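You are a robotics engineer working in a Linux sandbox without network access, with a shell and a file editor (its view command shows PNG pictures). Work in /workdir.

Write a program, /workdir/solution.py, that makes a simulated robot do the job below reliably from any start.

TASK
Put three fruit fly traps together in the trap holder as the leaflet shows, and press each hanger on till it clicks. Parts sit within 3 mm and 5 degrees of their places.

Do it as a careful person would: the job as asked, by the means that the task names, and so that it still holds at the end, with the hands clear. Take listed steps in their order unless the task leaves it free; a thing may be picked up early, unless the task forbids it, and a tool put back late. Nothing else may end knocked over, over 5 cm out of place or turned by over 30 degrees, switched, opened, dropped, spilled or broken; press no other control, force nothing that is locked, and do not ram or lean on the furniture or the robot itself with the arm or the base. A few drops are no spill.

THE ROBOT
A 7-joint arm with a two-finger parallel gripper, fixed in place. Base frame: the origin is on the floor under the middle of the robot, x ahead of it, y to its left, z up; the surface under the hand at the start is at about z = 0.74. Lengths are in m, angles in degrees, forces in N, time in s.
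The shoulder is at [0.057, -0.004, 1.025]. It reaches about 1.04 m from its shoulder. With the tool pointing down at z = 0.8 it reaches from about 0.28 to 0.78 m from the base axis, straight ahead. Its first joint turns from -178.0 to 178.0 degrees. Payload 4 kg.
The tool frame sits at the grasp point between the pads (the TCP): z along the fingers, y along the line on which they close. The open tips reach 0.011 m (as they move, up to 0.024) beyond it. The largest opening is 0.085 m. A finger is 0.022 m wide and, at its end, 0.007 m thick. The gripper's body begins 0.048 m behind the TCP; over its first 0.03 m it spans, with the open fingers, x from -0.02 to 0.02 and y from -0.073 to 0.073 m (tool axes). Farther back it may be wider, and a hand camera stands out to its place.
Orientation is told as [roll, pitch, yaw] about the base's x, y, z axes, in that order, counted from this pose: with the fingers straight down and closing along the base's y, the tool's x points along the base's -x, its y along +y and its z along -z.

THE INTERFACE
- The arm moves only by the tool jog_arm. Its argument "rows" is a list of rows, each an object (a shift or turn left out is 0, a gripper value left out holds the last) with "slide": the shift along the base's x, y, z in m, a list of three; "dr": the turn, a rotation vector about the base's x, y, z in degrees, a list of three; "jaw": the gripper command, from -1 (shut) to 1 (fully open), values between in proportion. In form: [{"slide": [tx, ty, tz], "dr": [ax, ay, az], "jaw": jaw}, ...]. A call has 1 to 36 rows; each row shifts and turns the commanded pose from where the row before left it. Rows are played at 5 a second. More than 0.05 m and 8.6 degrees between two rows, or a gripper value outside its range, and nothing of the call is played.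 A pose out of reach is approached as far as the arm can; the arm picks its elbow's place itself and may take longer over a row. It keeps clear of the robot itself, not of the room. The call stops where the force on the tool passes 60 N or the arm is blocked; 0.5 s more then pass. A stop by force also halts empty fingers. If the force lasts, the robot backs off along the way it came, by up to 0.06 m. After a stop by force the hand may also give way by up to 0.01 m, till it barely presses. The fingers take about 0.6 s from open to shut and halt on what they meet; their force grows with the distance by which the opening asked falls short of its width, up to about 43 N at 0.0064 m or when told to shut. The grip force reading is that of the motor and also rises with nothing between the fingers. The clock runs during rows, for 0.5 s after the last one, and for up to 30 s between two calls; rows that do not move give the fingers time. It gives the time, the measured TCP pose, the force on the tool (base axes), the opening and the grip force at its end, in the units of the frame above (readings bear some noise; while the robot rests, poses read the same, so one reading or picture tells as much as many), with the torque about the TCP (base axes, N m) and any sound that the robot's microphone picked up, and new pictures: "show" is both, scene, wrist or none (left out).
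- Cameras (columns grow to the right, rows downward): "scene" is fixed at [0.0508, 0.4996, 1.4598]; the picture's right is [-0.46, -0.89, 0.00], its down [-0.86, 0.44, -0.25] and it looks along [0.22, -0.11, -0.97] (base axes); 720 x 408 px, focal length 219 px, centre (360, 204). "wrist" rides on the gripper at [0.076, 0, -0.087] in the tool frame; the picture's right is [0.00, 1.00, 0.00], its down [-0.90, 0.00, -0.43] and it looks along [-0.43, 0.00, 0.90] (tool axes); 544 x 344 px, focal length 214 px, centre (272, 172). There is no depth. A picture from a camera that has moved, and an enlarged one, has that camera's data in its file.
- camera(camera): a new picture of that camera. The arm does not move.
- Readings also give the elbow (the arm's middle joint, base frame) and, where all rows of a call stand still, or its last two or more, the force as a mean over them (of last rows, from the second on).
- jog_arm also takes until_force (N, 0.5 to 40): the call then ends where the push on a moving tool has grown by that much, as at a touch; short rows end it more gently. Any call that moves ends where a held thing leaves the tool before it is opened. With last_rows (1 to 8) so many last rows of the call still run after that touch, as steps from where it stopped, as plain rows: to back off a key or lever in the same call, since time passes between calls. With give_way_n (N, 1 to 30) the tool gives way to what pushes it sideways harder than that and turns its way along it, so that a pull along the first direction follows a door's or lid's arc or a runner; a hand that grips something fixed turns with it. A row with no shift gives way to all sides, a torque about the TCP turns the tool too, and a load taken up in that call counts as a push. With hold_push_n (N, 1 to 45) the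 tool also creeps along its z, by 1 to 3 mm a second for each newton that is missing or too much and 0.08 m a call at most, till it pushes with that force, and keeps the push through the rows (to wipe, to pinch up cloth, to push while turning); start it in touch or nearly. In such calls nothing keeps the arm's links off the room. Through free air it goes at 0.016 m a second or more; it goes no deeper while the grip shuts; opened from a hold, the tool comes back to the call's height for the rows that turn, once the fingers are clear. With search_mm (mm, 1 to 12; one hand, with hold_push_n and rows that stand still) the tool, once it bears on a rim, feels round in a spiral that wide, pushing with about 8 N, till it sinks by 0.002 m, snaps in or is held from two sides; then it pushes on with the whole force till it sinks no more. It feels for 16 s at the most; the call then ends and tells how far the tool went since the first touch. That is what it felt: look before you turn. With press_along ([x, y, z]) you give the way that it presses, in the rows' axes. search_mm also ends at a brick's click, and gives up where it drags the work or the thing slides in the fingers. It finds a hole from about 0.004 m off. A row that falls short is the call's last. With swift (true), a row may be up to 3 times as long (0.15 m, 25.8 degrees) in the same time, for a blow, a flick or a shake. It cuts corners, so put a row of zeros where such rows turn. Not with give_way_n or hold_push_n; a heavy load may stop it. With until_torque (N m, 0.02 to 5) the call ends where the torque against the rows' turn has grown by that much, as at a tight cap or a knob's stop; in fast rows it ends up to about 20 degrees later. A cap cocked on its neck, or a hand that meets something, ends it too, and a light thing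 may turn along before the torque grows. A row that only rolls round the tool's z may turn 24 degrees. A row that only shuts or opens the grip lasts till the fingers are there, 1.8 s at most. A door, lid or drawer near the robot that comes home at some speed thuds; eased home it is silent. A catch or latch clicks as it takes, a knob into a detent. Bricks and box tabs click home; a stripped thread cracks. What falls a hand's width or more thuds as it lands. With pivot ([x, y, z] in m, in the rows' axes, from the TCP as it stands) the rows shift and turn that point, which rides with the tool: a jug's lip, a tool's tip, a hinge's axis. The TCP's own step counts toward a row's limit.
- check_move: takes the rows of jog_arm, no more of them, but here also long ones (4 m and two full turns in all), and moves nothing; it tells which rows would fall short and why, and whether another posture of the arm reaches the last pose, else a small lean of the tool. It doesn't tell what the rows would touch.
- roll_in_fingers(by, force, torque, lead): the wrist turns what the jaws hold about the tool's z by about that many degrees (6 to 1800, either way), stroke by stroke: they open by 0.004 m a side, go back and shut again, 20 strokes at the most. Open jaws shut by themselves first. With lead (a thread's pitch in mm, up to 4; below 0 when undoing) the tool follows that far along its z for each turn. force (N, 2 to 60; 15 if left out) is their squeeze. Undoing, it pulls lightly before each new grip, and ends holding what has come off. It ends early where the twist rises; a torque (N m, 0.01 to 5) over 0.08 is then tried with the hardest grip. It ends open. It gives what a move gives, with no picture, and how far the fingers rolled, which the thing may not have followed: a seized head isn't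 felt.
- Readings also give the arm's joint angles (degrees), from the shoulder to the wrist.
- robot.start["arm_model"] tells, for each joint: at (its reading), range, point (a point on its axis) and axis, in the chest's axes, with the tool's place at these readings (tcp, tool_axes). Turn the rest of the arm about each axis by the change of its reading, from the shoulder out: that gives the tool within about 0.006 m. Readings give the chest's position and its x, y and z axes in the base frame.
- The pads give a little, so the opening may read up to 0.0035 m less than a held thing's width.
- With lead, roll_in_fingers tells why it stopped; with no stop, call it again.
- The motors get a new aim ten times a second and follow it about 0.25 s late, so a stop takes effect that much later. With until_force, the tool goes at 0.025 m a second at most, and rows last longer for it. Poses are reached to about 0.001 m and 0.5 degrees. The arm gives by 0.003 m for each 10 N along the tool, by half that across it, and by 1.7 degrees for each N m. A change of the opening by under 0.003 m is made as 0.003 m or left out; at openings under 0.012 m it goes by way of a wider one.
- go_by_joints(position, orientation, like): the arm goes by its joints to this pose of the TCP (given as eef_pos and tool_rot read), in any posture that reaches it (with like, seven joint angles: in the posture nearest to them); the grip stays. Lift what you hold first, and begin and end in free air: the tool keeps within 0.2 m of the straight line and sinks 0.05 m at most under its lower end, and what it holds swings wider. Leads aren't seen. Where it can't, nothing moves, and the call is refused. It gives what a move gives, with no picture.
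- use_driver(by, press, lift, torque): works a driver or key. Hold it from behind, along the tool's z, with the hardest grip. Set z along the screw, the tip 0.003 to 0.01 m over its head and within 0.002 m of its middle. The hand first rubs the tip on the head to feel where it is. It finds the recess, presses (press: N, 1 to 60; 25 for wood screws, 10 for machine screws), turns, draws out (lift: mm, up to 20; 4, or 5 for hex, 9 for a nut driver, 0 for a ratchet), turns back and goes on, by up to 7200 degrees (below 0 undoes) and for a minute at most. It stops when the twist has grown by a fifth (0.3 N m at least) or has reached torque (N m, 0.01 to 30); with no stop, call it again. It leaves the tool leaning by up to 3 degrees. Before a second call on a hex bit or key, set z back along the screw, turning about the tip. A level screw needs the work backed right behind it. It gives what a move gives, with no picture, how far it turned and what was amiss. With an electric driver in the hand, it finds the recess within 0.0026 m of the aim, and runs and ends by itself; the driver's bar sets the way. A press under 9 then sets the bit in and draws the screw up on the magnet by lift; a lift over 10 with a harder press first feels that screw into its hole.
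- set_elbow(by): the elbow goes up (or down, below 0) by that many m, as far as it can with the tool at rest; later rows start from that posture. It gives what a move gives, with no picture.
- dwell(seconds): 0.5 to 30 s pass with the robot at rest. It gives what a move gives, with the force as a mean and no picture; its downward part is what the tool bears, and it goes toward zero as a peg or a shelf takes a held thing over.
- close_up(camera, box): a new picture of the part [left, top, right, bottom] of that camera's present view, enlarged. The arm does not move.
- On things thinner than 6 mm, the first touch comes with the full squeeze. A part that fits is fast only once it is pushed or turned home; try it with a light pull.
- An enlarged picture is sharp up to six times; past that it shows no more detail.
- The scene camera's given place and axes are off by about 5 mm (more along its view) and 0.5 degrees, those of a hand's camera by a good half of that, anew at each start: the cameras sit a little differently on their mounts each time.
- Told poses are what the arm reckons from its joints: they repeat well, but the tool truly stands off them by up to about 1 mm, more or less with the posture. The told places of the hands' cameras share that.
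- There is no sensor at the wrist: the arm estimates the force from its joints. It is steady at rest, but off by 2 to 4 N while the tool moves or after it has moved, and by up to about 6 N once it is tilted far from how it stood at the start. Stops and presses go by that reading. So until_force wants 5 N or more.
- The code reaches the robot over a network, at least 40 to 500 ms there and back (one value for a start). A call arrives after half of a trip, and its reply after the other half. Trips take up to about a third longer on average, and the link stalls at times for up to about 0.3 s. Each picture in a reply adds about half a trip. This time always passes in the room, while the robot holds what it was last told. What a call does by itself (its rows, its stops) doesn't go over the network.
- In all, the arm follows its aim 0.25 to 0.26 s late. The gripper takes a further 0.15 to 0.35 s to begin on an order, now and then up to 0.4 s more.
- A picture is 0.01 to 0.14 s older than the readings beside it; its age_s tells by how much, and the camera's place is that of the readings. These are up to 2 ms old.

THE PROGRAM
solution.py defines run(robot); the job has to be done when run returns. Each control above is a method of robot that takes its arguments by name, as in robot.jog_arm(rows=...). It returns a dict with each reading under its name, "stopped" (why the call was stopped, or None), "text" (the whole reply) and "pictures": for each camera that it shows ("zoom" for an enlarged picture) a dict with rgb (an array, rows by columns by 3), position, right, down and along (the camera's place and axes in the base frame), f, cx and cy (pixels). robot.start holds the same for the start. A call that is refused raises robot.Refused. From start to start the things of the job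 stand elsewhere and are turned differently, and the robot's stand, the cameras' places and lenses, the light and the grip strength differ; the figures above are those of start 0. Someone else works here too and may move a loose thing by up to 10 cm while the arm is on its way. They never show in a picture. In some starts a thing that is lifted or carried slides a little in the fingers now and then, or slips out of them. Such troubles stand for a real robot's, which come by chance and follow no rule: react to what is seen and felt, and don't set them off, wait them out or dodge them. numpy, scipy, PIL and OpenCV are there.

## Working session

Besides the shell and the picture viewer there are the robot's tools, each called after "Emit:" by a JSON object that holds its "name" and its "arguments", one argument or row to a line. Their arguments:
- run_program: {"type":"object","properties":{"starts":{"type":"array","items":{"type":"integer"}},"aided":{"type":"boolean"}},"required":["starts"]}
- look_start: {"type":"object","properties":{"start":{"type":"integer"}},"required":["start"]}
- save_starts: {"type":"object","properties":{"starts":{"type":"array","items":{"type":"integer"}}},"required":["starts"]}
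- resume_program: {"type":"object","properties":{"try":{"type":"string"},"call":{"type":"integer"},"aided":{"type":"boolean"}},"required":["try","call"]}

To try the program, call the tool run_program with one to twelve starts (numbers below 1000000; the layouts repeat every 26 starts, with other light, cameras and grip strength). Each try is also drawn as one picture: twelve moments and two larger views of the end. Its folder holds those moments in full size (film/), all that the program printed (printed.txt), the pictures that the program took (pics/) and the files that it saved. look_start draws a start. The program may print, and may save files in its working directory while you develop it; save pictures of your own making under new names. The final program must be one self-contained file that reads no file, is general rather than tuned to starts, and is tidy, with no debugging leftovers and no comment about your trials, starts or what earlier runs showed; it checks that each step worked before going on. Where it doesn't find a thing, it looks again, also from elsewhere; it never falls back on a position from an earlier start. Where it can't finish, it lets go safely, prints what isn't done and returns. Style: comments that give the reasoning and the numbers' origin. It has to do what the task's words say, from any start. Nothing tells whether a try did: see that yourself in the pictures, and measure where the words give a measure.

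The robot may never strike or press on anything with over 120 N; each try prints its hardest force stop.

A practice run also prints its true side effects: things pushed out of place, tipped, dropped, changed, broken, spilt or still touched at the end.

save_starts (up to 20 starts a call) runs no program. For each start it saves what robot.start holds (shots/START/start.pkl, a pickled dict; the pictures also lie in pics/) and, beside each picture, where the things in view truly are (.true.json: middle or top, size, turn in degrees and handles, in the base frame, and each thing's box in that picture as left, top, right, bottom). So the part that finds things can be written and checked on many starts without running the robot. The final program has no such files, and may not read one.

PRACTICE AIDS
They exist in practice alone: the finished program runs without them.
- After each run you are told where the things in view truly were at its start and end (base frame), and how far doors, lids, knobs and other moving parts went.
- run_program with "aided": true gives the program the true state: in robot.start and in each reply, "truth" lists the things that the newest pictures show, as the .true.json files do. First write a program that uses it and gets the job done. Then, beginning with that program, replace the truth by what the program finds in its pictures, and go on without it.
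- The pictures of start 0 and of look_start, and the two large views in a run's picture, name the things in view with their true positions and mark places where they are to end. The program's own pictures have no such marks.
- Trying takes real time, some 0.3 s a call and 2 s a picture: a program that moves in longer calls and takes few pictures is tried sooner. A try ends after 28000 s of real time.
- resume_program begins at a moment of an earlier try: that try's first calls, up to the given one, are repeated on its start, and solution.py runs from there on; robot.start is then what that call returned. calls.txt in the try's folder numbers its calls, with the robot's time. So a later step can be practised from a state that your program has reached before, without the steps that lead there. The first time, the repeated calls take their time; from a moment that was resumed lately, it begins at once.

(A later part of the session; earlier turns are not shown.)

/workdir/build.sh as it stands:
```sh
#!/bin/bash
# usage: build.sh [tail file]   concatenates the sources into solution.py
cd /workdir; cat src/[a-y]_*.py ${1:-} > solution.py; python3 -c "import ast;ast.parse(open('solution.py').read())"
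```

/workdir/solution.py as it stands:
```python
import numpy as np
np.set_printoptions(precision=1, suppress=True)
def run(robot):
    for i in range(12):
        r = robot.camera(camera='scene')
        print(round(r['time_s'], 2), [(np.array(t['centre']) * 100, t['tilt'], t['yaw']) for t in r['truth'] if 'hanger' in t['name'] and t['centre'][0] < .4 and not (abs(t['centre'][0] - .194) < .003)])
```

```bash
cd /workdir; cat src/c_view.py src/d_find.py
```

```text
# ---------------------------------------------------------------- pictures

# The wrist camera on the tool, as told; its true mount is calibrated at each start.
CAMERA = Frame(np.array([0.0763, 0.0, -0.0867]), turn('y', -25.5) @ turn('z', 90))
WRIST_SIZE = np.array([544, 344])


class View:
    """A picture with its camera.  For the wrist camera, opening says where the fingers are."""

    def __init__(self, picture, opening=None, mount=None):
        self.rgb = np.asarray(picture['rgb'], np.uint8)
        self.size = np.array(self.rgb.shape[1::-1])
        self.f = picture['f']
        self.centre = np.array([picture['cx'], picture['cy']]) - 0.5    # pixel centres are whole numbers
        u, _, vt = np.linalg.svd(np.array([picture['right'], picture['down'], picture['along']]).T)
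        self.told = Frame(np.array(picture['position'], float), u @ vt)
        self.tool = self.told @ CAMERA.inverse()
        self.opening = opening
        self.remount(np.zeros(6) if mount is None else mount)
        # On a logarithmic scale an edge is as strong in shade as in light.
        self.log = cv2.GaussianBlur(np.log(self.rgb.astype(np.float32) + 12), (0, 0), 0.8)
        self._tensors = {}

    def remount(self, mount):
        """mount: the camera's true shift (m) and turn (rad) in its own axes."""
        self.camera = self.told @ Frame(mount[:3], rotvec(mount[3:]))

    def project(self, points):
        local = self.camera.into(points)
        return self.centre + self.f * local[..., :2] / np.maximum(local[..., 2:], 1e-3)

    def on_level(self, pixel, z):
        """Where a pixel's ray meets the height z."""
        ray = self.camera.axes @ np.r_[(np.asarray(pixel) - self.centre) / self.f, 1]
        return self.camera.origin + ray * (z - self.camera.origin[2]) / min(ray[2], -1e-3)

    def scale(self, point):
        """Pixels a metre at this point."""
        return self.f / max(self.camera.into(point)[2], 0.02)

    def shows(self, points):
        """Which points lie in the picture and not behind the hand."""
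        pixels = self.project(points)
        seen = ((pixels > 2) & (pixels < self.size - 3)).all(axis=-1) & (self.camera.into(points)[..., 2] > 0.02)
        if self.opening is not None:
            eye = self.tool.into(self.camera.origin)
            rays = self.tool.into(points) - eye
            rays[np.abs(rays) < 1e-9] = 1e-9
            for low, high in hand_boxes(self.opening)[:BOXES_IN_VIEW]:
                a, b = (low - 0.5 * MM - eye) / rays, (high + 0.5 * MM - eye) / rays
                enter, leave = np.minimum(a, b).max(axis=-1), np.maximum(a, b).min(axis=-1)
                seen &= ~((enter < leave) & (enter < 1) & (leave > 0))
        return seen

    def hand_mask(self):
        mask = np.zeros(self.size[::-1], np.uint8)
        if self.opening is not None:
            for low, high in hand_boxes(self.opening)[:BOXES_IN_VIEW]:
                self.paint(mask, self.tool.out(list(itertools.product(*zip(low - MM, high + MM)))))
        return mask > 0

    def paint(self, mask, points):
        """Fills the outline of a convex body."""
        pixels = np.clip(self.project(points), -5000, 5000)
        cv2.fillConvexPoly(mask, cv2.convexHull(np.round(pixels * 16).astype(np.int32)), 1, shift=4)

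    def silhouette(self, shape, frame):
        mask = np.zeros(self.size[::-1], np.uint8)
        for piece in shape.convex_pieces():
            self.paint(mask, frame.out(piece))
        return mask > 0

    @staticmethod
    def sample(image, pixels):
        """Reads an image at an array of pixels with two leading dimensions."""
        return cv2.remap(image, pixels.astype(np.float32), None, cv2.INTER_LINEAR,
                         borderMode=cv2.BORDER_REPLICATE)

    def tensor(self, blur):
        """The colour gradient's (xx, xy, yy) products, spread over blur pixels."""
        blur = max(0.5, round(blur * 2) / 2)
        if blur not in self._tensors:
            gx, gy = (cv2.Sobel(self.log, cv2.CV_32F, *d, ksize=1) for d in ((1, 0), (0, 1)))
            products = np.dstack([(gx * gx).sum(2), (gx * gy).sum(2), (gy * gy).sum(2)])
            self._tensors[blur] = cv2.GaussianBlur(products, (0, 0), blur) * max(1.0, blur)
        return self._tensors[blur]

    def edges_of(self, shape, frame, spacing=1.5 * MM):
        """The edges of a part that this picture shows: points (own frame), normals (picture)."""
        points, tangents = shape.edges(frame.into(self.camera.origin), spacing)
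        seen = self.shows(frame.out(points))
        points, tangents = points[seen], tangents[seen]
        along = unit(self.project(frame.out(points + 0.1 * MM * tangents)) - self.project(frame.out(points)))
        return points, along[:, ::-1] * [1, -1]

    def match(self, pixels, normals, reach):
        """The offset along each normal of the nearest clear edge, and its strength (0 for none)."""
        steps = np.arange(-reach - 1, reach + 1.01, 0.5)
        lines = pixels[:, None] + steps[None, :, None] * normals[:, None]
        sideways = (normals[:, ::-1] * [1, -1])[:, None]
        values = sum(self.sample(self.log, lines + k * sideways) for k in (-1.5, 0, 1.5)) / 3
        slope = np.linalg.norm(values[:, 2:] - values[:, :-2], axis=2)
        before, here, after, steps = slope[:, :-2], slope[:, 1:-1], slope[:, 2:], steps[2:-2]
        peak = (here > before) & (here >= after) & (here > 0.02)        # grain stays under 0.02
        merit = peak * here / (here + 0.05) * np.exp(-2 * (steps / reach) ** 2)
        best = np.arange(len(pixels)), merit.argmax(axis=1)
        a, b, c = before[best], here[best], after[best]
        offset = steps[best[1]] + 0.25 * (a - c) / np.minimum(a - 2 * b + c, -1e-6)
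        return np.where(peak[best], offset, 0), peak[best] * b / (b + 0.03)


def scan(view, shape, frame, shifts, tolerance):
    """How well a part's edges lie on the picture's edges (0 to 1), for each shift of the part."""
    points, normals = view.edges_of(shape, frame, max(2 * MM, shape.radius / 10, 3 * tolerance))
    if len(points) < 20:
        return np.zeros(len(shifts))
    pixels = view.project(frame.out(points)[None] + shifts[:, None])
    xx, xy, yy = np.moveaxis(view.sample(view.tensor(tolerance * view.scale(frame.origin)), pixels), 2, 0)
    nx, ny = normals.T
    across = np.maximum(xx * nx * nx + 2 * xy * nx * ny + yy * ny * ny, 0)
    excess = np.maximum(np.sqrt(across) - np.sqrt(np.maximum(xx + yy - across, 0)), 0)
    return (excess / (excess + 0.06)).mean(axis=1)


def search(views, shape, frames, shifts, step):
    """Each frame at the best of the shifts (step apart), the best frames first."""
    scores = np.array([sum(scan(view, shape, frame, shifts, 0.5 * step) for view in views) for frame in frames])
    return [frames[i].shifted(shifts[scores[i].argmax()]) for i in np.argsort(-scores.max(axis=1))]


def refine(views, shape, frame, basis, freedom, reaches=(2.5, 1.8, 1.2, 1.0, 0.8, 0.8)):
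    """Fits a part to the edges; returns its frame and the share of its edges that were found.

    freedom: how far it may shift along (mm) and turn about (degrees) the columns of basis;
    reaches: how far off an edge may be in each round, in mm.
    """
    sigma = np.r_[np.array(freedom[:3]) * MM, np.radians(freedom[3:])]
    pivot = frame.out(shape.middle)

    def moved(x):
        return frame.turned(rotvec(basis @ (x * sigma)[3:]), pivot).shifted(basis @ (x * sigma)[:3])

    def observe(view, x, reach):
        """For each edge point: offset, strength, pixels a mm, and how the offset changes with x."""
        points, normals = view.edges_of(shape, moved(x))
        if not len(points):
            return np.zeros((0, 9))
        pixels, scale = view.project(moved(x).out(points)), view.scale(pivot) * MM
        slopes = [((view.project(moved(x + 0.01 * e).out(points)) - pixels) * normals).sum(1) * 100 for e in np.eye(6)]
        return np.column_stack([*view.match(pixels, normals, max(1.5, reach * scale)), [scale] * len(points), *slopes])

    x, found = np.zeros(6), 0.0
    for reach in reaches:
        table = np.concatenate([observe(view, x, reach) for view in views])
        if len(table) < 20:
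            return frame, 0.0
        (offset, strength, scale), slopes = table[:, :3].T, table[:, 3:]
        spread = np.maximum(0.5, 0.3 * reach * scale)
        change = np.zeros(6)
        for _ in range(4):
            # Neighbouring points share their errors, so ten count as one against the prior.
            weight = 0.1 * strength / (spread ** 2 + (offset - slopes @ change) ** 2)
            change = np.linalg.solve(slopes.T @ (weight[:, None] * slopes) + np.eye(6),
                                     slopes.T @ (weight * offset) - x)
        x = x + change
        found = float(np.mean((strength > 0) & (np.abs(offset - slopes @ change) < np.maximum(0.7, 0.4 * scale))))
    return moved(x), found

# ---------------------------------------------------------------- finding things

def ring_frames(holder):
    return [holder @ Frame(np.array([k * RING_PITCH, 0, 0]), np.eye(3)) for k in (-1, 0, 1)]


def find_holder(view):
    """The holder's frame (x along it, y away from the robot) in a wide picture, or None.

    In a plan view it is three dark rings in a row, each round a warm-coloured middle.
    """
    cell = 0.003
    grid = np.stack(np.meshgrid(np.arange(-0.9, 0.9, cell), np.arange(-0.9, 0.9, cell), TABLE + 0.02), -1)[:, :, 0]
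    plan = view.sample(np.log(view.rgb.astype(np.float32) + 12), view.project(grid))
    red, warmth = plan[..., 0], plan[..., 0] - plan[..., 2]
    ticks = np.arange(-14, 15) * cell
    radius, angle = np.hypot(*np.meshgrid(ticks, ticks)), np.arctan2(*np.meshgrid(ticks, ticks))

    def mean(image, region):
        return cv2.filter2D(image, -1, (region / region.sum()).astype(np.float32))

    band, sector = np.abs(radius - 0.0355) < 0.003, np.floor(angle / (np.pi / 4)) % 8
    lightest = np.max([mean(red, band & (sector == k)) for k in range(8)], axis=0)
    ring = np.minimum(mean(red, radius < 0.02) - lightest, 2 * mean(warmth, radius < 0.02))
    ring = cv2.dilate(ring * view.shows(grid), np.ones((3, 3), np.uint8))
    best, holder = 0.15, None       # the wood is about twice as light as the rings: 0.7
    for heading in range(0, 180, 2):
        dx, dy = np.round(level(heading)[:2] * RING_PITCH / cell).astype(int)
        row = np.minimum(ring, np.minimum(np.roll(ring, (dy, dx), (0, 1)), np.roll(ring, (-dy, -dx), (0, 1))))
        if row.max() > best:
            best, middle = row.max(), at_height(grid.reshape(-1, 3)[row.argmax()], TABLE)
            holder = Frame(middle, turn('z', heading if level(heading + 90) @ middle > 0 else heading + 180))
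    return holder


def calibrate(views, holder):
    """The camera's mount and the holder's frame from views of the rings at several headings.

    A mount error turns with the hand and the holder does not, which tells the two
    apart.  Returns the mount, the holder and the share of the rings' edges found.
    """
    tops = [RING.circle(r, z, 3 * MM) for r, z in RING.profile[1:]]
    points = np.concatenate([ring.out(p) for ring in ring_frames(ORIGIN) for p, _ in tops])
    tangents = np.concatenate([t for _ in range(3) for _, t in tops])
    # The told mount is good to about 3 mm and 0.3 degrees; the holder is free.
    sigma = np.r_[[3 * MM] * 3, [np.radians(0.3)] * 3, 0.05, 0.05, 0.2]

    def placed(x):
        for view in views:
            view.remount((x * sigma)[:6])
        dx, dy, angle = (x * sigma)[6:]
        return Frame(holder.origin + [dx, dy, 0], rotvec(angle * UP) @ holder.axes)

    def misfit(x, matches):
        world = placed(x).out(points)
        return np.concatenate([x] + [((view.project(world[keep]) - target) * normals).sum(1)
                                     for view, (keep, target, normals) in zip(views, matches)])

    # First each ring is found in each view by itself, then all edges are fitted together.
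    own = [[refine([view], RING, search([view], RING, [ring], lattice(FLAT, 0.02, MM), MM)[0], np.eye(3),
                   (5, 5, 2, 0, 0, 0))[0] for ring in ring_frames(holder)] for view in views]
    world = [np.concatenate([ring.out(p) for ring in rings for p, _ in tops]) for rings in own]
    x, found = np.zeros(9), 0.0
    for softness in (4.0, 1.0, 0.5):
        matches, shares = [], []
        for view, spots in zip(views, world):
            pixels = view.project(spots)
            normals = unit(view.project(spots + 0.1 * MM * tangents @ holder.axes.T) - pixels)[:, ::-1] * [1, -1]
            offset, strength = view.match(pixels, normals, 2)
            seen = view.shows(spots)
            keep = seen & (strength > 0)
            matches.append((keep, (pixels + offset[:, None] * normals)[keep], normals[keep]))
            shares.append(np.sum(keep & (np.abs(offset) < 0.8)) / max(seen.sum(), 1))
        x = least_squares(misfit, x, args=(matches,), loss='cauchy', f_scale=softness).x
        world, found = [placed(x).out(points)] * len(views), float(np.mean(shares))
    return (x * sigma)[:6], placed(x), found


def plan_grid(holder, z, cell):
    """Points at the height z over the work area: 0.7 m to either side of the holder."""
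    u, v = np.meshgrid(np.arange(-0.7, 0.7, cell), np.arange(-0.4, 0.4, cell))
    return holder.out(np.dstack([u, v, 0 * u + z - TABLE]))


def plan_view(views, images, grid):
    """The mean of the views' images on a grid of points, and where any view shows it."""
    total, weight = 0.0, 0.0
    for view, image in zip(views, images):
        seen = view.shows(grid) * np.abs(unit(grid - view.camera.origin)[..., 2]) ** 4
        total, weight = total + seen * view.sample(image, view.project(grid)), weight + seen
    return (total / np.maximum(weight, 1e-6)).astype(np.float32), weight > 0


def table_tint(views, holder):
    """The table's colour (logarithmic), against which all colours are judged."""
    grid = plan_grid(holder, TABLE, 0.01)
    local = holder.into(grid)
    near = (np.abs(local[..., 0]) < 0.4) & (np.abs(local[..., 1] + 0.03) < 0.18)
    colours = np.concatenate([view.sample(view.log, view.project(grid))[near & view.shows(grid)] for view in views])
    return np.median(colours - colours.mean(axis=1, keepdims=True), axis=0)


def ramp(value, low, high):
    return np.clip((value - low) / (high - low), 0, 1).astype(np.float32)


def find_table(views, tint, holder):
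    """The table top's outline as lines (nx, ny, c): nx x + ny y + c is negative inside."""
    grid = plan_grid(holder, TABLE, 0.005)
    local = holder.into(grid)
    near = (np.abs(local[..., 0]) < 0.4) & (np.abs(local[..., 1] + 0.03) < 0.18)
    images = []
    for view in views:
        r, g, b = np.moveaxis(cv2.GaussianBlur(view.log, (0, 0), 1.5) - tint, 2, 0)
        sample = view.sample(g.astype(np.float32), view.project(grid))[near & view.shows(grid)]
        usual = np.median(sample if len(sample) > 50 else g)
        # Floor and wall are warmer by 0.15 or more; the robot's stand is far darker.
        images.append((1 - ramp(np.abs(r - b), 0.05, 0.11)) * ramp(g - usual, -0.8, -0.5))
    alike, _ = plan_view(views, images, grid)
    top = cv2.morphologyEx((alike > 0.6).astype(np.uint8), cv2.MORPH_OPEN, np.ones((7, 7), np.uint8))
    _, labels = cv2.connectedComponents(top)
    counts = np.bincount(labels[near & (labels > 0)], minlength=2)
    pieces = np.isin(labels, np.flatnonzero(counts > 200))
    if not pieces.any():
        raise Failure('the table top was not recognised')
    return ConvexHull(grid[pieces][:, :2]).equations


def inside(outline, points):
    """How far points lie inside an outline."""
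    return -(np.asarray(points)[..., :2] @ outline[:, :2].T + outline[:, 2]).max(axis=-1)


def evidence(view, shape, tint):
    """For each pixel, how much it looks like this kind of part (0 to 1).

    The limits lie midway between the parts' colours and the holder's wood.
    """
    r, g, b = np.moveaxis(view.log - tint, 2, 0)
    colours = {BOWL: ramp(np.minimum(r, g) - b, 0.6, 1.0),
               CAGE: ramp(g - np.maximum(r, b), 0.1, 0.3),
               PLUG: ramp(r - np.maximum(g, b), 0.45, 0.7)}
    if shape in colours:
        return colours[shape]
    # The hanger is darker, and the dome lighter, than the 12 cm of table round it.
    light = np.maximum(np.maximum(r, g), b).astype(np.float32)
    middle = view.on_level(view.size / 2, TABLE)
    shrink = max(1.0, 0.12 * view.scale(middle) / 31)
    small = cv2.resize(light, None, fx=1 / shrink, fy=1 / shrink, interpolation=cv2.INTER_AREA)
    ground = cv2.medianBlur(np.clip(small * 40, 0, 255).astype(np.uint8), 31).astype(np.float32) / 40
    contrast = light - cv2.resize(ground, tuple(view.size.tolist()))
    plain = (1 - np.max(list(colours.values()), axis=0)) * (1 - ramp(r - b, 0.35, 0.55))
    return plain * (ramp(-contrast, 0.15, 0.45) if shape is HANGER else ramp(contrast, 0.0, 0.15))


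def peaks(image, grid, spacing, least, most):
    """The strongest places of a plan view, at least spacing apart."""
    image, places = image.copy(), []
    while len(places) < most and image.max() > least:
        place = grid.reshape(-1, 3)[image.argmax()]
        image[np.linalg.norm(grid - place, axis=2) < spacing] = -1
        places.append(place)
    return places


def likely_places(views, colours, shape, holder, allowed):
    """Where the pictures show a patch of the part's colour and size, strongest first."""
    cell = 0.003
    grid = plan_grid(holder, TABLE + min(shape.height / 2, 0.035), cell)
    image = plan_view(views, colours, grid)[0] * allowed(grid)
    size = shape.radius / cell
    patch = cv2.GaussianBlur(image, (0, 0), 0.6 * size) - cv2.GaussianBlur(image, (0, 0), 1.5 * size)
    return peaks(patch, grid, 1.7 * shape.radius, 0.03 if shape is DOME else 0.08, 10)


def spins(shape, step):
    """The turns about its own axis in which a part looks different."""
    return range(0, 180, step) if shape is HANGER else (0,)


def resting_frame(shape, place, rest, heading, spin=0):
    """The frame of a part that rests in this way with its middle over place."""
    tilt, height = rest
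    axes = turn('z', heading) @ turn('y', tilt) @ turn('z', spin)
    return Frame(at_height(place - axes @ shape.middle, TABLE + height), axes)


def agreement(view, shape, frame, colour):
    """How well the part's silhouette covers its colour in the picture (0 to 1)."""
    within, free = view.silhouette(shape, frame), ~view.hand_mask()
    width = 2 * max(1, int(0.2 * shape.radius * view.scale(frame.origin))) + 1
    around = (cv2.dilate(within.astype(np.uint8), np.ones((width, width), np.uint8)) > 0) & ~within
    if (within & free).sum() < 20 or (around & free).sum() < 10:
        return 0.0
    return float(max(0.0, colour[within & free].mean() - 0.7 * colour[around & free].mean()))


def judge(views, colours, shape, frame, found):
    """The frame with the quality of its fit (0 to 1), from edges found, their sharpness and the colour."""
    edges = found * np.mean([scan(view, shape, frame, np.zeros((1, 3)), 0.3 * MM) for view in views])
    if shape.clear:     # it has no colour, but mutes what is behind it: a bowl's chroma falls from 1.1 to 0.15
        chroma = np.concatenate([np.ptp(view.log[view.silhouette(shape, frame)], axis=1) for view in views] + [[1]])
        return frame, float(np.sqrt(edges) * (1 - ramp(chroma, 0.3, 0.6).mean()))
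    match = np.mean([agreement(view, shape, frame, colour) for view, colour in zip(views, colours)])
    return frame, float(np.cbrt(edges * match))


def best_of(fits):
    return max(fits, key=lambda fit: fit[1])


def recognise(view, colour, shape, place, rest):
    """The best frame of a part that rests near place in this way, and the quality of the fit."""
    step = max(1.5 * MM, shape.radius / 16)
    shifts = lattice(FLAT, max(0.01, 0.4 * shape.radius), step)
    spin = 25 if shape is HANGER else 0
    if rest[0] % 180 == 0:
        frames = [resting_frame(shape, place, rest, 0, angle) for angle in spins(shape, 15)]
        frame = search([view], shape, frames, shifts, step)[0]
        return judge([view], [colour], shape, *refine([view], shape, frame, np.eye(3), (5, 5, 0.4, 0, 0, spin)))
    fits = []
    # A lying part looks much alike end for end, so each quarter of the headings gets its own fit.
    for headings in np.arange(0, 360, 5 if shape is BOWL else 15).reshape(4, -1):
        frames = [resting_frame(shape, place, rest, *angles) for angles in itertools.product(headings, spins(shape, 45))]
        frame = search([view], shape, frames, shifts, step)[0]
        ahead = level(bearing(frame.axis))
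        freedom = 5, 5, 0.4, spin, 0 if rest[0] == 90 else 1.5, 12
        fits.append(judge([view], [colour], shape, *refine([view], shape, frame, np.c_[ahead, np.cross(UP, ahead), UP], freedom)))
    return best_of(fits)


def locate(views, colours, shape, place):
    """Fits of a part that lies anyhow within 5 cm of place and 13 cm of the table, from several views."""
    step = shape.radius / 7
    across, up = np.arange(-0.05, 0.05, step), np.arange(0.5 * shape.radius, 0.13, step)
    middles = np.stack(np.meshgrid(across, across, up), -1).reshape(-1, len(up), 3) + at_height(place, TABLE)
    merit = np.zeros(middles.shape[:2])
    if not shape.clear:     # its middle is where all views show its colour
        merit = sum(view.sample(cv2.GaussianBlur(colour, (0, 0), 0.5 * shape.radius * view.scale(place)),
                                view.project(middles)) for view, colour in zip(views, colours))
    middles = middles.reshape(-1, 3)[np.argsort(-merit.ravel())[:None if shape.clear else 1000]]
    centre = middles.mean(axis=0)
    turns = [turn('z', heading) @ turn('y', tilt) @ turn('z', spin) for tilt in range(0, 181, 15)
             for heading in np.linspace(0, 360, int(23 * math.sin(math.radians(tilt))) + 1, endpoint=False)
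             for spin in spins(shape, 60)]
    frames = search(views, shape, [Frame(centre - axes @ shape.middle, axes) for axes in turns], middles - centre, step)
    fits = []
    for frame in frames[:10]:
        near = [frame.turned(rotvec(np.radians(tip)), frame.out(shape.middle)) for tip in lattice(frame.axes.T[:2], 10, 5)]
        frame = search(views, shape, near, lattice(np.eye(3), step, step / 2), step / 2)[0]
        freedom = 3, 3, 3, 8, 8, 30 if shape is HANGER else 0
        fits.append(judge(views, colours, shape, *refine(views, shape, frame, frame.axes, freedom)))
    return fits


def find_leaflet(views, tint, holder):
    """The frame of the leaflet's front foot (y to its back): where warm paper begins behind the holder."""
    cell = 0.005
    grid = plan_grid(holder, TABLE + 0.015, cell)
    paper, _ = plan_view(views, [ramp((view.log - tint) @ [1, 0, -1], 0.06, 0.16) for view in views], grid)
    behind = holder.into(grid)[..., 1] > BOARD[1] + 0.03
    u, v = np.meshgrid(np.arange(-55, 56) * cell, np.arange(-20, 21) * cell)
    best, leaflet = 0.4, None
    for angle in range(-14, 15):
        along, back, _ = np.moveaxis(np.dstack([u, v, 0 * u]) @ turn('z', angle), 2, 0)
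        face = (np.abs(along) < LEAFLET_HALF_WIDTH) & (back > 0.005) & (back < 0.035)
        front = (np.abs(along) < LEAFLET_HALF_WIDTH) & (back < 0) & (back > -0.025)
        ends = (np.abs(np.abs(along) - LEAFLET_HALF_WIDTH - 0.025) < 0.015) & (np.abs(back - 0.015) < 0.015)
        kernel = face / face.sum() - 0.7 * front / front.sum() - 0.3 * ends / ends.sum()
        score = cv2.filter2D(paper, -1, kernel.astype(np.float32)) * behind
        if score.max() > best:
            best = score.max()
            leaflet = Frame(at_height(grid.reshape(-1, 3)[score.argmax()], TABLE), turn('z', angle) @ holder.axes)
    return leaflet
```

```bash
cd /workdir; cat dev/hook.py; ls runs | tail -30; ls runs/016_start4 | head -50
```

```text
# ======== development hooks (never in the final file)
import pickle, time, traceback, sys, io, zlib
from PIL import Image
np.set_printoptions(precision=1, suppress=True, linewidth=200)
LOG = open('log.txt', 'w'); DBG = {'n': 0, 'job': None, 'views': [], 'k': 0, 'inject': None}
P_DROP, P_HARD, P_SKEW = DEV_SETTINGS
def log(*a):
    j = DBG['job']; print(f"[{j.arm.reply['time_s']:.0f}]" if j else '', *a, file=LOG, flush=True)
_print = print
def print(*a, **k):
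    if 'file' not in k: log('PRINT', *a)
    else: _print(*a, **k)
def truth_err(shape, frame):
    T = [t for t in DBG.get('truth', []) if shape.name.replace('stem', 'bowl') in t['name']]
    if not T: return ''
    mid = frame.out([0, 0, shape.height / 2]); t = min(T, key=lambda t: np.linalg.norm(mid - t['centre']))
    return f"err{(mid - t['centre']) * 1e3} tilt {frame.tilt:.1f}/{t['tilt']}" + (f" yaw {bearing(frame.axes[:, 0]):.1f}/{t['yaw']}" if shape is HANGER else '')
def draw(view, fits):
    im = view.rgb.copy()
    for s, f in fits:
        p, _ = view.edges_of(s, f, 2.5 * MM)
        for x, y in np.round(view.project(f.out(p))).astype(int): im[y:y + 1, x:x + 1] = (255, 0, 255)
    Image.fromarray(im).save(f"o{view.n:03d}.jpg", quality=92)
_View = View.__init__
def vinit(self, picture, opening=None, mount=None):
    _View(self, picture, opening, mount); DBG['n'] += 1; self.n = DBG['n']; self.fits = []
    DBG['views'].append(({k: picture[k] for k in ('rgb', 'position', 'right', 'down', 'along', 'f', 'cx', 'cy')}, opening, mount, DBG.get('truth'), self.n))
View.__init__ = vinit
_refine = refine
def refine(views, shape, frame, *a, **k):
    f, found = _refine(views, shape, frame, *a, **k)
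    who = sys._getframe(1).f_code.co_name; view = views[0]
    if who in ('admit', 'fit', 'confirm'):
        log(f'  v{view.n} {who} {shape.name} found {found:.2f} moved{(f.origin - frame.origin) * 1e3}', truth_err(shape, f)); draw(view, [(shape, f)])
    elif who == '<genexpr>': DBG['gauge'] = DBG.get('gauge', [])[-1:] + [(view, found)]
    return f, found
_gauge = Job.gauge
def gauge(self):
    f0 = self.held.frame
    try: _gauge(self)
    finally:
        if DBG.get('gauge') and self.holding():
            view = DBG['gauge'][0][0]; f = self.held.frame; s = self.held.shape
            log(f"  v{view.n} gauge {s.name} found {[round(g[1], 2) for g in DBG['gauge']]} moved{(f.origin - f0.origin) * 1e3} {np.degrees(np.arccos(min(1, f.axis @ f0.axis))):.1f}deg", truth_err(s, view.tool @ f)); draw(view, [(s, view.tool @ f)])
Job.gauge = gauge
_identify = Eyes.identify
def identify(self, view, shape, *a, **k):
    t, q = _identify(self, view, shape, *a, **k); f = t.frame
    if view.f > 230 or q > .3 and DBG.get('verbose'): log(f'  v{view.n} identify {shape.name} q{q:.2f} at{self.scene.holder.into(t.middle)[:2] * 100}', truth_err(shape, f))
    if view.f > 230: draw(view, [(shape, f)])
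    return t, q
Eyes.identify = identify
_locate = locate
def locate(views, colours, shape, place):
    t0 = time.process_time(); fits = _locate(views, colours, shape, place); f, q = best_of(fits); sc = DBG['job'].scene
    log(f'  v{views[0].n}-{views[-1].n} LOCATE {shape.name} place{place * 1e3} q{q:.2f} at{sc.holder.into(f.out(shape.middle)) * 100} ok{sc.possible(Thing(shape, f))}', truth_err(shape, f), f'cpu{time.process_time() - t0:.0f}')
    for v in views: draw(v, [(shape, f)])
    pickle.dump((shape.name, place, [v.n for v in views], dump_scene(sc)), open(f'L{views[0].n:03d}.pkl', 'wb'))
    return fits
def dump_scene(sc):
    F = lambda f: f and (f.origin, f.axes)
    return dict(holder=F(sc.holder), leaflet=F(sc.leaflet), outline=sc.outline, loose=[(t.shape.name, F(t.frame)) for t in sc.loose], traps=[[(t.shape.name, F(t.frame)) for t in tr] for tr in sc.traps])
_survey = Eyes.survey
def survey(self):
    log(f"#{DBG['k']} survey"); _survey(self)
    log(f"#{DBG['k']} surveyed; missing", [s.name for s in self.scene.missing()]); pickle.dump(dump_scene(self.scene), open(f"S{DBG['k']:03d}.pkl", 'wb'))
Eyes.survey = survey
class Spy:
    def __init__(self, robot): self.r = robot; self.start = robot.start; self.Refused = robot.Refused
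    def __getattr__(self, name):
        def call(**kw):
            inj, j = DBG['inject'], DBG['job']
            if name == 'jog_arm' and inj and j.held and 'until_force' not in kw:
                who = [f.name for f in traceback.extract_stack()]; n = len(kw['rows'])
                if inj[0] == 'hard' and 'fit' in who and 'travel' not in who: inj = ('rows', int(inj[1] * (n - 3)))
                if inj[0] == 'rows':
                    if inj[1] < n:
                        rows = [dict(r) for r in kw['rows'][:inj[1] + 4]]; rows[inj[1]]['jaw'] = min(1, j.arm.jaw + 0.45)
                        self.r.jog_arm(rows=rows); out = self.r.jog_arm(rows=[{'jaw': j.arm.jaw}] * 4); DBG['k'] += 2
                        out['stopped'] = 'the held thing left the tool (injected)'; DBG['inject'] = None
                        log(f"  #{DBG['k']} INJECTED DROP at{j.scene.holder.into(out['eef_pos']) * 100}"); return out
                    DBG['inject'] = ('rows', inj[1] - n)
            out = getattr(self.r, name)(**kw); DBG['k'] += 1
            if out.get('pictures') and 'truth' in out: DBG['truth'] = out['truth']
            if name == 'jog_arm' and (out['stopped'] or 'reach' in out['text'] or 'heard' in out):
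                log(f"  #{DBG['k']} n{len(kw['rows'])} stop={str(out['stopped'])[:60]} at{j.scene.holder.into(out['eef_pos']) * 100 if j.scene else ''} F{np.array(out['force'])} o{out['opening'] * 1e3:.1f}", out.get('heard', ''))
                if out['stopped'] or 'reach' in out['text']: print(DBG['k'], out['text'][:2500], file=open('texts.txt', 'a'))
            return out
        return call
def traced(cls, name, show):
    f = getattr(cls, name)
    def g(self, *a, **k):
        log(f"#{DBG.get('k')} {name}", show(self, *a))
        return f(self, *a, **k)
    setattr(cls, name, g)
def pl(j, t, P):
    h = P.hold; r = DBG['rng']; DBG['inject'] = None
    if r.random() < P_DROP and P.source is not P.target: DBG['inject'] = ('hard', r.random()) if r.random() < P_HARD and P.target.frame.origin[2] > TABLE + .011 and P.target.frame.tilt < 1 else ('rows', int(r.integers(5, 35)))
    return f"{h.shape.name} at{j.scene.holder.into(t.middle) * 100} tilt{t.frame.tilt:.0f} c{P.cost:.2f} p{h.pitch} h{h.height * 1e3:.1f} i{h.inset * 1e3:.0f} take(sw{j.arm.swing(P.take):.0f} l{P.take.lean:.0f} r{P.take.roll:.0f}) leave(sw{j.arm.swing(P.leave):.0f} l{P.leave.lean:.0f}) to{j.scene.holder.into(P.target.frame.origin) * 100} tilt{P.target.frame.tilt:.0f}"
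traced(Job, 'grip', pl)
traced(Job, 'free_hand', lambda j: f'holding {j.holding()} o{j.arm.opening * 1e3:.1f}')
_route = Scene.route
def route(self, goal, opening, held=None):
    t0 = time.process_time(); way = _route(self, goal, opening, held)
    if held or way is None: log('  route', way and f'z{way[0].tcp[2]:.2f} r{self.arm.radius(self.arm.aim.tcp):.2f}>{self.arm.radius(way[0].tcp):.2f}>{self.arm.radius(way[1].tcp):.2f}>{self.arm.radius(goal.tcp):.2f} z{goal.tcp[2]:.2f}', f'cpu{time.process_time() - t0:.1f}')
    return way
Scene.route = route
_placing = Job.placing
def placing(self, target, align=False):
    if P_SKEW and sys._getframe(1).f_code.co_name == 'fit' and DBG['rng'].random() < P_SKEW:
        d = level(DBG['rng'].uniform(0, 360)) * (2.8 if self.held.shape is BOWL else 4) * MM * (self.held.shape is not HANGER)
        target = target.turned(turn('z', 15), target.origin).shifted(d); log('  SKEWED', d * 1e3)
    return _placing(self, target, align)
Job.placing = placing
_press = Job.press
def press(self, ring):
    z0 = self.arm.pose.tcp[2]; _press(self, ring); log(f'  pressed: clicked {ring in self.clicked} sank {(z0 - self.arm.pose.tcp[2]) * 1e3:.1f} F{self.arm.push:.1f}')
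Job.press = press
_run, _init = run, Job.__init__
def init(self, robot): _init(self, robot); DBG['job'] = self
Job.__init__ = init
def run(robot):
    t0, c0 = time.time(), time.process_time()
    DBG['rng'] = np.random.default_rng(zlib.crc32(robot.start['pictures']['wrist']['rgb'].tobytes()))
    try: _run(Spy(robot))
    except Exception: log(traceback.format_exc()); _print(traceback.format_exc()[-400:])
    log('end', f'real {time.time() - t0:.0f} cpu {time.process_time() - c0:.0f}')
    j = DBG['job']
    pickle.dump({'views': DBG['views'], 'tint': j.eyes.tint, 'scene': j.scene and dump_scene(j.scene)}, open('V.pkl', 'wb'))
008_start4
009_start4
010_start0
010_start10
010_start2
010_start3
010_start5
010_start6
010_start8
011_start0
012_start5
013_start0
014_start0
014_start5
014_start6
014_start8
015_start0
016_start1
016_start10
016_start11
016_start12
016_start2
016_start26
016_start3
016_start4
016_start5
016_start7
016_start8
016_start9
017_start8
S041.pkl
V.pkl
calls.txt
film
film.png
log.txt
o012.jpg
o013.jpg
o020.jpg
o021.jpg
o022.jpg
o023.jpg
o024.jpg
o025.jpg
o026.jpg
o027.jpg
o028.jpg
o029.jpg
o030.jpg
o031.jpg
o032.jpg
o033.jpg
o034.jpg
o035.jpg
o036.jpg
o037.jpg
o038.jpg
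o039.jpg
o040.jpg
o041.jpg
o042.jpg
o043.jpg
o044.jpg
o045.jpg
o046.jpg
o047.jpg
o048.jpg
o049.jpg
o050.jpg
o051.jpg
o052.jpg
o053.jpg
o054.jpg
o055.jpg
o056.jpg
o057.jpg
o058.jpg
o059.jpg
o060.jpg
o061.jpg
```

```bash
cd /workdir; ./build.sh; for s in 1 4 5 10; do echo == $s; grep -n -B7 -A3 "pressed" runs/016_start$s/log.txt | cut -c1-190 | tail -60; done
```

```text
== 1
77-[645]   v60 gauge hanger found [0.73, 0.54] moved[-0.5 -0.1 -0.2] 0.3deg err[-0.3  0.5  0.6] tilt 0.7/1 yaw -179.1/-10.0
78-[660]   v61 identify hanger q0.82 at[ -6. -22.] err[0.1 0.4 0.4] tilt 0.0/0 yaw -7.9/-10.0
79-[660] #242 grip hanger at[ -6.  -22.    1.5] tilt0 c0.57 p0 h2.5 i0 take(sw-61 l0 r-0) leave(sw-101 l0) to[-12.5   0.1  13. ] tilt0
80-[672]   route z0.79 r0.38>0.38>0.47>0.53 z0.92 cpu0.1
81-[676]   v62 gauge hanger found [0.9, 0.83] moved[-0.5 -0.  -0.1] 0.4deg err[-0.6  0.3 -0.5] tilt 0.3/1 yaw -46.7/-48.0
82-[676]   v63 fit stem found 0.96 moved[-0.  0. -0.] err[-0.1  0.5  0.5] tilt 0.0/0
83-[693]   #260 n2 stop=None at[-12.5   0.2  15.6] F[-2.2 -1.7 16.3] o22.8 snap
84:[696]   pressed: clicked True sank 3.6 F-0.8
85-[700]   v64 admit hanger found 0.93 moved[ 0.2 -0.1 -0.8] err[-0.9  0.4 -0.3] tilt 0.0/0 yaw -45.2/-46.0
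86-[724]   v65 identify hanger q0.81 at[ 19.1 -11. ] err[-0.2 -0.4  0.4] tilt 90.0/90 yaw -61.6/-153.0
87-[724] #267 grip hanger at[ 19.1 -11.    1.1] tilt90 c0.30 p-90 h5.5 i4 take(sw4 l0 r0) leave(sw28 l0) to[ 24.  -12.5   1.1] tilt90
--
93-[791]   v68 gauge hanger found [0.72, 0.61] moved[-0.1 -0.1 -0.3] 0.8deg err[ 0.1 -0.6  0.7] tilt 0.8/0 yaw -163.1/26.0
94-[807]   v69 identify hanger q0.83 at[ 14. -24.] err[0.3 0.1 0.4] tilt 0.0/0 yaw 26.1/26.0
95-[807] #295 grip hanger at[ 14.  -24.    1.5] tilt0 c0.55 p0 h2.5 i0 take(sw3 l0 r-0) leave(sw-90 l0) to[-0.  0. 13.] tilt0
96-[819]   route z0.79 r0.38>0.38>0.40>0.52 z0.92 cpu0.2
97-[824]   v70 gauge hanger found [0.91, 0.87] moved[-0.6  0.  -0. ] 0.3deg err[-0.4  0.6 -0.7] tilt 0.4/0 yaw -45.1/-45.0
98-[824]   v71 fit stem found 0.96 moved[ 0.7  0.4 -0. ] err[-0.2  0.4  0.5] tilt 0.0/0
99-[841]   #313 n2 stop=None at[ 0.1  0.2 15.7] F[-2.4 -2.  15.9] o22.8 snap
100:[845]   pressed: clicked True sank 3.4 F-0.7
101-[849]   v72 admit hanger found 0.94 moved[-0.1  0.6 -0.6] err[ 0.   0.6 -0.1] tilt 0.0/0 yaw -44.8/-45.0
102-[870]   v73 identify hanger q0.70 at[10.1 -9.6] err[-0.5  0.1  0.4] tilt 90.0/90 yaw 60.9/-28.0
103-[870] #320 grip hanger at[10.1 -9.6  1.1] tilt90 c0.72 p90 h4.5 i4 take(sw-62 l0 r15) leave(sw-78 l0) to[  8.5 -16.    1.1] tilt90
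--
109-[937]   v76 gauge hanger found [0.73, 0.62] moved[-0.3 -0.1  0.2] 0.5deg err[ 0.1 -0.5  0.5] tilt 0.4/1 yaw 61.9/58.0
110-[952]   v77 identify hanger q0.82 at[  4. -20.] err[-0.1  0.5  0.4] tilt 0.0/0 yaw 59.9/59.0
111-[952] #348 grip hanger at[  4.  -20.    1.5] tilt0 c0.55 p0 h2.5 i0 take(sw21 l0 r-0) leave(sw-78 l0) to[12.5  0.  13. ] tilt0
112-[963]   route z0.79 r0.40>0.40>0.47>0.53 z0.92 cpu0.1
113-[972]   v78 gauge hanger found [0.89, 0.84] moved[-0.6  0.  -0. ] 0.1deg err[-0.2  0.7  0. ] tilt 0.2/0 yaw -45.6/-46.0
114-[972]   v79 fit stem found 0.93 moved[ 0.7 -0.2 -0. ] err[-0.4  0.3  0.5] tilt 0.0/0
115-[988]   #367 n2 stop=None at[12.6  0.2 15.6] F[-3.1 -2.6 16.9] o22.8 snap
116:[992]   pressed: clicked True sank 3.8 F-1.8
117-[996]   v80 admit hanger found 0.94 moved[-0.4  0.3 -0.5] err[-0.4  0.9 -0. ] tilt 0.0/0 yaw -45.3/-46.0
118-[996] #371 free_hand holding False o37.2
119-[1002] PRINT All three traps are together, and each hanger has clicked.
== 4
84-[732]   v69 gauge hanger found [0.55, 0.53] moved[-0.7  0.  -0.3] 0.0deg err[ 0.1 -0.4  2.8] tilt 0.2/0 yaw -50.1/132.0
85-[734]   #257 n5 stop=stopped in row 5: the force on the tool changed by as much a at[-17.4 -17.6   3.1] F[-0.3  1.1  0.7] o22.4 
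86-[744]   v70 identify hanger q0.75 at[-16.1 -18. ] err[-0.2 -0.5  0.4] tilt 0.0/0 yaw 132.0/132.0
87-[744] #262 grip hanger at[-16.1 -18.    1.5] tilt0 c0.51 p0 h2.5 i0 take(sw64 l0 r-0) leave(sw77 l0) to[-12.5   0.   13. ] tilt0
88-[754]   route z0.79 r0.40>0.40>0.40>0.49 z0.92 cpu0.1
89-[758]   v71 gauge hanger found [0.97, 0.95] moved[-0.7 -0.   0.3] 0.0deg err[ 1.  -0.6 -0.4] tilt 0.5/0 yaw 134.3/135.0
90-[758]   v72 fit stem found 0.96 moved[ 0.4  0.  -0. ] err[ 0.4 -0.5  0.5] tilt 0.0/0
91:[781]   pressed: clicked False sank 8.3 F5.3
92-[785]   v73 admit hanger found 0.98 moved[ 0.4 -0.2  0.3] err[ 0.4 -0.7 -1.2] tilt 0.0/0 yaw -43.8/139.0
93-[788] #295 grip hanger at[-12.5   0.   14.5] tilt0 c0.51 p0 h2.5 i0 take(sw79 l0 r-0) leave(sw79 l0) to[-12.5   0.   13. ] tilt0
94-[795]   v74 gauge hanger found [0.95, 0.8] moved[-0.4 -0.  -0.6] 0.1deg err[ 0.2 -1.2 -0.9] tilt 0.1/0 yaw -42.7/139.0
95:[813]   pressed: clicked False sank 4.3 F4.5
96-[818]   v75 admit hanger found 0.96 moved[-0.  -0.5  0.2] err[-0.1 -1.1 -1.3] tilt 0.0/0 yaw -43.5/138.0
97-[821] #321 grip hanger at[-12.5  -0.2  14.5] tilt0 c0.51 p0 h2.5 i0 take(sw79 l0 r-0) leave(sw79 l0) to[-12.5  -0.2  13. ] tilt0
98-[828]   v76 gauge hanger found [0.93, 0.92] moved[-0.2 -0.  -0.7] 0.1deg err[ 0.5 -0.5 -0.7] tilt 0.2/0 yaw -43.2/138.0
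99:[847]   pressed: clicked False sank 5.0 F5.3
100-[851]   v77 admit hanger found 0.93 moved[ 0.3  0.5 -0.1] err[ 0.3 -1.  -1.6] tilt 0.0/0 yaw -41.4/141.0
101-[854] #348 grip hanger at[-12.5   0.   14.5] tilt0 c0.52 p0 h2.5 i0 take(sw81 l0 r-0) leave(sw81 l0) to[-12.5   0.   13. ] tilt0
102-[862]   v78 gauge hanger found [0.91, 0.89] moved[-0.5 -0.1 -0.6] 0.5deg err[ 1.  -0.9 -1. ] tilt 0.5/1 yaw -38.9/142.0
103:[880]   pressed: clicked False sank 4.3 F5.4
104-[884]   v79 admit hanger found 0.96 moved[0.2 0.1 0. ] err[ 0.2 -0.5 -1.5] tilt 0.0/0 yaw -36.1/144.0
105-[884] PRINT Leaving a step undone, since the hand cannot get at a hanger.
106-[884] PRINT Leaving a step undone, since the hand cannot get at a hanger.
== 5
99-[770]   v83 gauge hanger found [0.97, 0.76] moved[-0.5  0.2 -0.1] 0.1deg err[-0.2 -0.4  0.4] tilt 0.3/0 yaw 149.9/-30.0
100-[784]   v84 identify hanger q0.82 at[ 20. -18.] err[ 0.1 -0.6  0.4] tilt 0.0/0 yaw 149.0/-30.0
101-[784] #298 grip hanger at[ 20.  -18.    1.5] tilt0 c0.57 p0 h2.5 i0 take(sw-53 l0 r-0) leave(sw-108 l0) to[-12.6  -0.1  13. ] tilt0
102-[795]   route z0.79 r0.40>0.40>0.40>0.50 z0.92 cpu0.2
103-[800]   v85 gauge hanger found [0.85, 0.82] moved[-0.3  0.2  0. ] 0.2deg err[ 0.1 -0.1 -0.6] tilt 0.2/0 yaw 137.9/-32.0
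104-[800]   v86 fit stem found 0.96 moved[-1.1 -0.6 -0. ] err[-0.3  0.2  0.5] tilt 0.0/0
105-[815]   #315 n2 stop=None at[-12.6  -0.1  15.6] F[-2.1 -1.2 13.9] o22.3 snap
106:[818]   pressed: clicked True sank 3.6 F-0.1
107-[823]   v87 admit hanger found 0.91 moved[ 0.2 -0.4 -0.6] err[ 0.   0.4 -0.1] tilt 0.0/0 yaw -38.2/-35.0
108-[828] #321 grip hanger at[-12.7  -0.1  14.5] tilt0 c0.59 p0 h2.5 i0 take(sw-101 l0 r-0) leave(sw-101 l0) to[-12.7  -0.1  13. ] tilt0
109-[836]   v88 gauge hanger found [0.93, 0.88] moved[0.1 0.2 0.4] 0.3deg err[0.  0.2 0.1] tilt 0.2/0 yaw -36.5/-35.0
--
115-[904]   v92 identify hanger q0.80 at[-19.9 -22.1] err[ 0.1 -0.5  0.4] tilt 0.0/0 yaw 61.9/61.0
116-[904] #347 grip hanger at[-19.9 -22.1   1.5] tilt0 c0.55 p0 h2.5 i0 take(sw-20 l0 r-0) leave(sw-95 l0) to[-0.  0. 13.] tilt0
117-[915]   route z0.79 r0.41>0.40>0.40>0.47 z0.92 cpu0.2
118-[921]   v93 gauge hanger found [0.93, 0.9] moved[0.2 0.2 0. ] 0.3deg err[-0.3  0.2 -0.2] tilt 0.2/0 yaw -45.1/-46.0
119-[921]   v94 fit stem found 0.97 moved[-0.  0. -0.] err[-0.  -0.4  0.5] tilt 0.0/0
120-[944]   #370 n2 stop=None at[ 0.   0.2 15.1] F[-6.8 -3.6 25.6] o22.8 snap
121-[945]   #371 n6 stop=None at[ 0.   0.1 15.2] F[-3.4  0.4  5.2] o22.8 pop
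122:[947]   pressed: clicked True sank 7.5 F5.2
123-[952]   v95 admit hanger found 0.97 moved[-0.5  0.2  0.6] err[-0.5  0.8 -0.9] tilt 0.0/0 yaw -45.1/-47.0
124-[976]   v96 identify hanger q0.74 at[11.7 -8.8] err[-0.2 -0.   0.4] tilt 90.0/90 yaw 74.4/-16.0
125-[976] #377 grip hanger at[11.7 -8.8  1.1] tilt90 c1.30 p90 h0.5 i4 take(sw-54 l-0 r15) leave(sw-82 l0) to[ 10.5 -16.    1.1] tilt90
--
130-[1039]   route z0.81 r0.40>0.40>0.40>0.40 z0.81 cpu0.1
131-[1045]   v99 gauge hanger found [0.81, 0.63] moved[-0.2  0.1  0. ] 0.2deg err[ 0.3 -0.5 -0.6] tilt 0.3/0 yaw -61.5/107.0
132-[1059]   v100 identify hanger q0.77 at[ -4. -16.] err[ 0.2 -0.1  0.4] tilt 0.0/0 yaw 107.9/107.0
133-[1059] #406 grip hanger at[ -4.  -16.    1.5] tilt0 c0.55 p0 h2.5 i0 take(sw50 l0 r-0) leave(sw98 l0) to[12.4  0.  13. ] tilt0
134-[1072]   route z0.79 r0.40>0.40>0.40>0.48 z0.92 cpu0.1
135-[1076]   v101 gauge hanger found [0.96, 0.96] moved[-0.8  0.2  0.1] 0.2deg err[ 0.6 -0.4 -0.9] tilt 0.3/0 yaw 133.7/134.0
136-[1076]   v102 fit stem found 0.99 moved[0.7 0.  0. ] err[-0.5 -0.2  0.5] tilt 0.0/0
137:[1110]   pressed: clicked False sank 8.0 F4.4
138-[1115]   v103 admit hanger found 0.99 moved[ 0.2 -0.1  0.3] err[-0.  -0.4 -1.2] tilt 0.0/0 yaw -46.1/135.0
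139-[1119] #440 grip hanger at[12.5  0.1 14.5] tilt0 c0.57 p0 h2.5 i0 take(sw97 l0 r-0) leave(sw97 l0) to[12.5  0.1 13. ] tilt0
140-[1127]   v104 gauge hanger found [0.97, 0.97] moved[-0.3  0.2 -0.5] 0.2deg err[ 0.3 -0.8 -1. ] tilt 0.3/0 yaw -45.9/135.0
141:[1153]   pressed: clicked False sank 4.5 F5.5
142-[1158]   v105 admit hanger found 0.97 moved[0.1 0.3 0.2] err[-0.1  0.  -1.3] tilt 0.0/0 yaw -44.2/137.0
143-[1162] #467 grip hanger at[12.5  0.1 14.5] tilt0 c0.57 p0 h2.5 i0 take(sw99 l0 r-0) leave(sw99 l0) to[12.5  0.1 13. ] tilt0
144-[1170]   v106 gauge hanger found [0.94, 0.97] moved[-0.1  0.2 -0.4] 0.2deg err[ 0.1 -0.1 -1.1] tilt 0.3/0 yaw -43.3/137.0
145:[1196]   pressed: clicked False sank 4.6 F6.0
146-[1201]   v107 admit hanger found 0.96 moved[1.  0.1 0.4] err[-0.2 -0.2 -1.1] tilt 0.0/0 yaw -40.5/141.0
147-[1206] #494 grip hanger at[12.5  0.2 14.5] tilt0 c0.59 p0 h2.5 i0 take(sw103 l0 r-0) leave(sw103 l0) to[12.5  0.2 13. ] tilt0
148-[1213]   v108 gauge hanger found [0.93, 0.91] moved[-0.5  0.2 -0.7] 0.1deg err[ 0.2 -0.1 -1. ] tilt 0.1/0 yaw -39.6/141.0
149-[1226]   #508 n2 stop=None at[12.6  0.2 15.1] F[-6.3 -2.6 17.6] o22.8 snap
150:[1230]   pressed: clicked True sank 5.3 F-1.0
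151-[1234]   v109 admit hanger found 0.97 moved[-0.2 -1.1 -0.3] err[-0.5 -0.3  0.2] tilt 0.0/0 yaw -44.4/137.0
152-[1234] #512 free_hand holding False o37.2
153-[1240] PRINT All three traps are together, and each hanger has clicked.
== 10
81-[538]   route z0.81 r0.72>0.72>0.55>0.55 z0.81 cpu0.1
82-[544]   v66 gauge hanger found [0.95, 0.76] moved[-0.7  0.1  0.1] 0.0deg err[0.3 1.  0.4] tilt 0.4/0 yaw 74.8/-105.0
83-[558]   v67 identify hanger q0.84 at[30.1 -6. ] err[ 0.3 -0.4  0.4] tilt 0.0/0 yaw 76.2/-105.0
84-[558] #255 grip hanger at[30.1 -6.   1.5] tilt0 c0.55 p0 h2.5 i0 take(sw-64 l0 r-0) leave(sw-99 l0) to[-12.5  -0.   13. ] tilt0
85-[568]   route z0.85 r0.55>0.40>0.40>0.41 z0.92 cpu0.6
86-[576]   v68 gauge hanger found [0.87, 0.87] moved[ 0.2  0.1 -0.2] 0.2deg err[ 0.2  0.8 -0.3] tilt 0.5/0 yaw 89.7/-91.0
87-[576]   v69 fit stem found 0.94 moved[ 1.3 -0.1  0. ] err[ 0.7 -0.6  0.5] tilt 0.0/0
88:[597]   pressed: clicked False sank 7.7 F4.6
89-[601]   v70 admit hanger found 0.97 moved[ 0.6 -0.2 -0.1] err[-0.1  0.3 -1.6] tilt 0.0/0 yaw -91.5/-93.0
90-[606] #288 grip hanger at[-12.6   0.1  14.5] tilt0 c0.58 p0 h2.5 i0 take(sw-101 l0 r-0) leave(sw-101 l0) to[-12.6   0.1  13. ] tilt0
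91-[612]   v71 gauge hanger found [0.87, 0.89] moved[-0.2  0.  -0.5] 0.0deg err[ 0.1  0.5 -1. ] tilt 0.1/0 yaw -91.9/-93.0
92-[622]   #302 n2 stop=None at[-12.7   0.1  15.1] F[-6.3 -2.  24.8] o22.7 snap
93:[624]   pressed: clicked True sank 5.8 F1.4
94-[628]   v72 admit hanger found 0.92 moved[-1.  -0.3 -1. ] err[ 0.4  0.2 -0.5] tilt 0.0/0 yaw -91.3/-93.0
95-[632] #309 grip hanger at[-12.6  -0.2  14.5] tilt0 c0.58 p0 h2.5 i0 take(sw-101 l0 r-0) leave(sw-101 l0) to[-12.6  -0.2  13. ] tilt0
96-[639]   v73 gauge hanger found [0.88, 0.82] moved[-0.4  0.   0.2] 0.2deg err[0.2 0.5 0.2] tilt 0.3/0 yaw -92.1/-93.0
--
105-[729]   v78 gauge hanger found [0.85, 0.6] moved[-0.4 -0.2 -0. ] 0.9deg err[-0.9 -0.9  0.7] tilt 1.0/0 yaw -179.1/12.0
106-[740]   v79 identify hanger q0.81 at[ 28.1 -21.9] err[-0.2 -1.2  0.4] tilt 0.0/0 yaw 9.3/11.0
107-[740] #348 grip hanger at[ 28.1 -21.9   1.5] tilt0 c0.56 p0 h2.5 i0 take(sw60 l0 r-0) leave(sw96 l0) to[ 0.   0.1 13. ] tilt0
108-[751]   route z0.85 r0.42>0.40>0.40>0.41 z0.92 cpu0.9
109-[758]   v80 gauge hanger found [0.91, 0.91] moved[-0.5  0.   0.4] 0.1deg err[ 0.4 -1.5 -0.6] tilt 0.2/0 yaw 91.2/92.0
110-[758]   v81 fit stem found 0.97 moved[ 0.4 -0.4  0. ] err[ 0.6 -0.5  0.5] tilt 0.0/0
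111-[769]   #366 n2 stop=None at[ 0.   0.2 15.6] F[-4.2 -0.8 16.2] o22.4 snap
112:[772]   pressed: clicked True sank 3.8 F-0.4
113-[775]   v82 admit hanger found 0.96 moved[-0.2 -0.5 -0.6] err[ 0.  -1.6 -0.1] tilt 0.0/0 yaw -79.1/101.0
114-[779] #372 grip hanger at[ 0.1  0.2 14.5] tilt0 c0.61 p0 h2.5 i0 take(sw106 l0 r-0) leave(sw106 l0) to[ 0.1  0.2 13. ] tilt0
115-[786]   v83 gauge hanger found [0.94, 0.93] moved[-0.1  0.1  0.5] 0.1deg err[-0.1 -1.8 -0.1] tilt 0.2/0 yaw -79.7/101.0
--
125-[884]   v89 identify hanger q0.82 at[ 28.1 -22. ] err[ 0.4 -0.5  0.4] tilt 0.0/0 yaw 94.9/-86.0
126-[884] #412 grip hanger at[ 28.1 -22.    1.5] tilt0 c0.49 p0 h2.5 i0 take(sw-34 l0 r-0) leave(sw-70 l0) to[12.5 -0.  13. ] tilt0
127-[894]   route z0.81 r0.42>0.40>0.40>0.44 z0.92 cpu0.3
128-[899]   v90 gauge hanger found [0.89, 0.83] moved[-0.9  0.1 -0.1] 0.1deg err[-0.1  0.6 -0.3] tilt 0.5/0 yaw 89.8/-90.0
129-[899]   v91 fit stem found 0.99 moved[ 0.5  0.  -0. ] err[ 0.8 -0.6  0.5] tilt 0.0/0
130-[918]   #438 n2 stop=None at[12.7  0.2 14.8] F[-9.4  3.  35.6] o22.7 snap
131-[920]   #439 n7 stop=None at[12.7  0.2 15.2] F[-1.7  2.8  5.6] o22.7 pop
132:[921]   pressed: clicked True sank 7.5 F5.6
133-[926]   v92 admit hanger found 0.93 moved[0.7 0.3 0.1] err[ 0.   0.7 -1.4] tilt 0.0/0 yaw -87.6/-90.0
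134-[926] #442 free_hand holding False o36.8
135-[931] PRINT All three traps are together, and each hanger has clicked.
```

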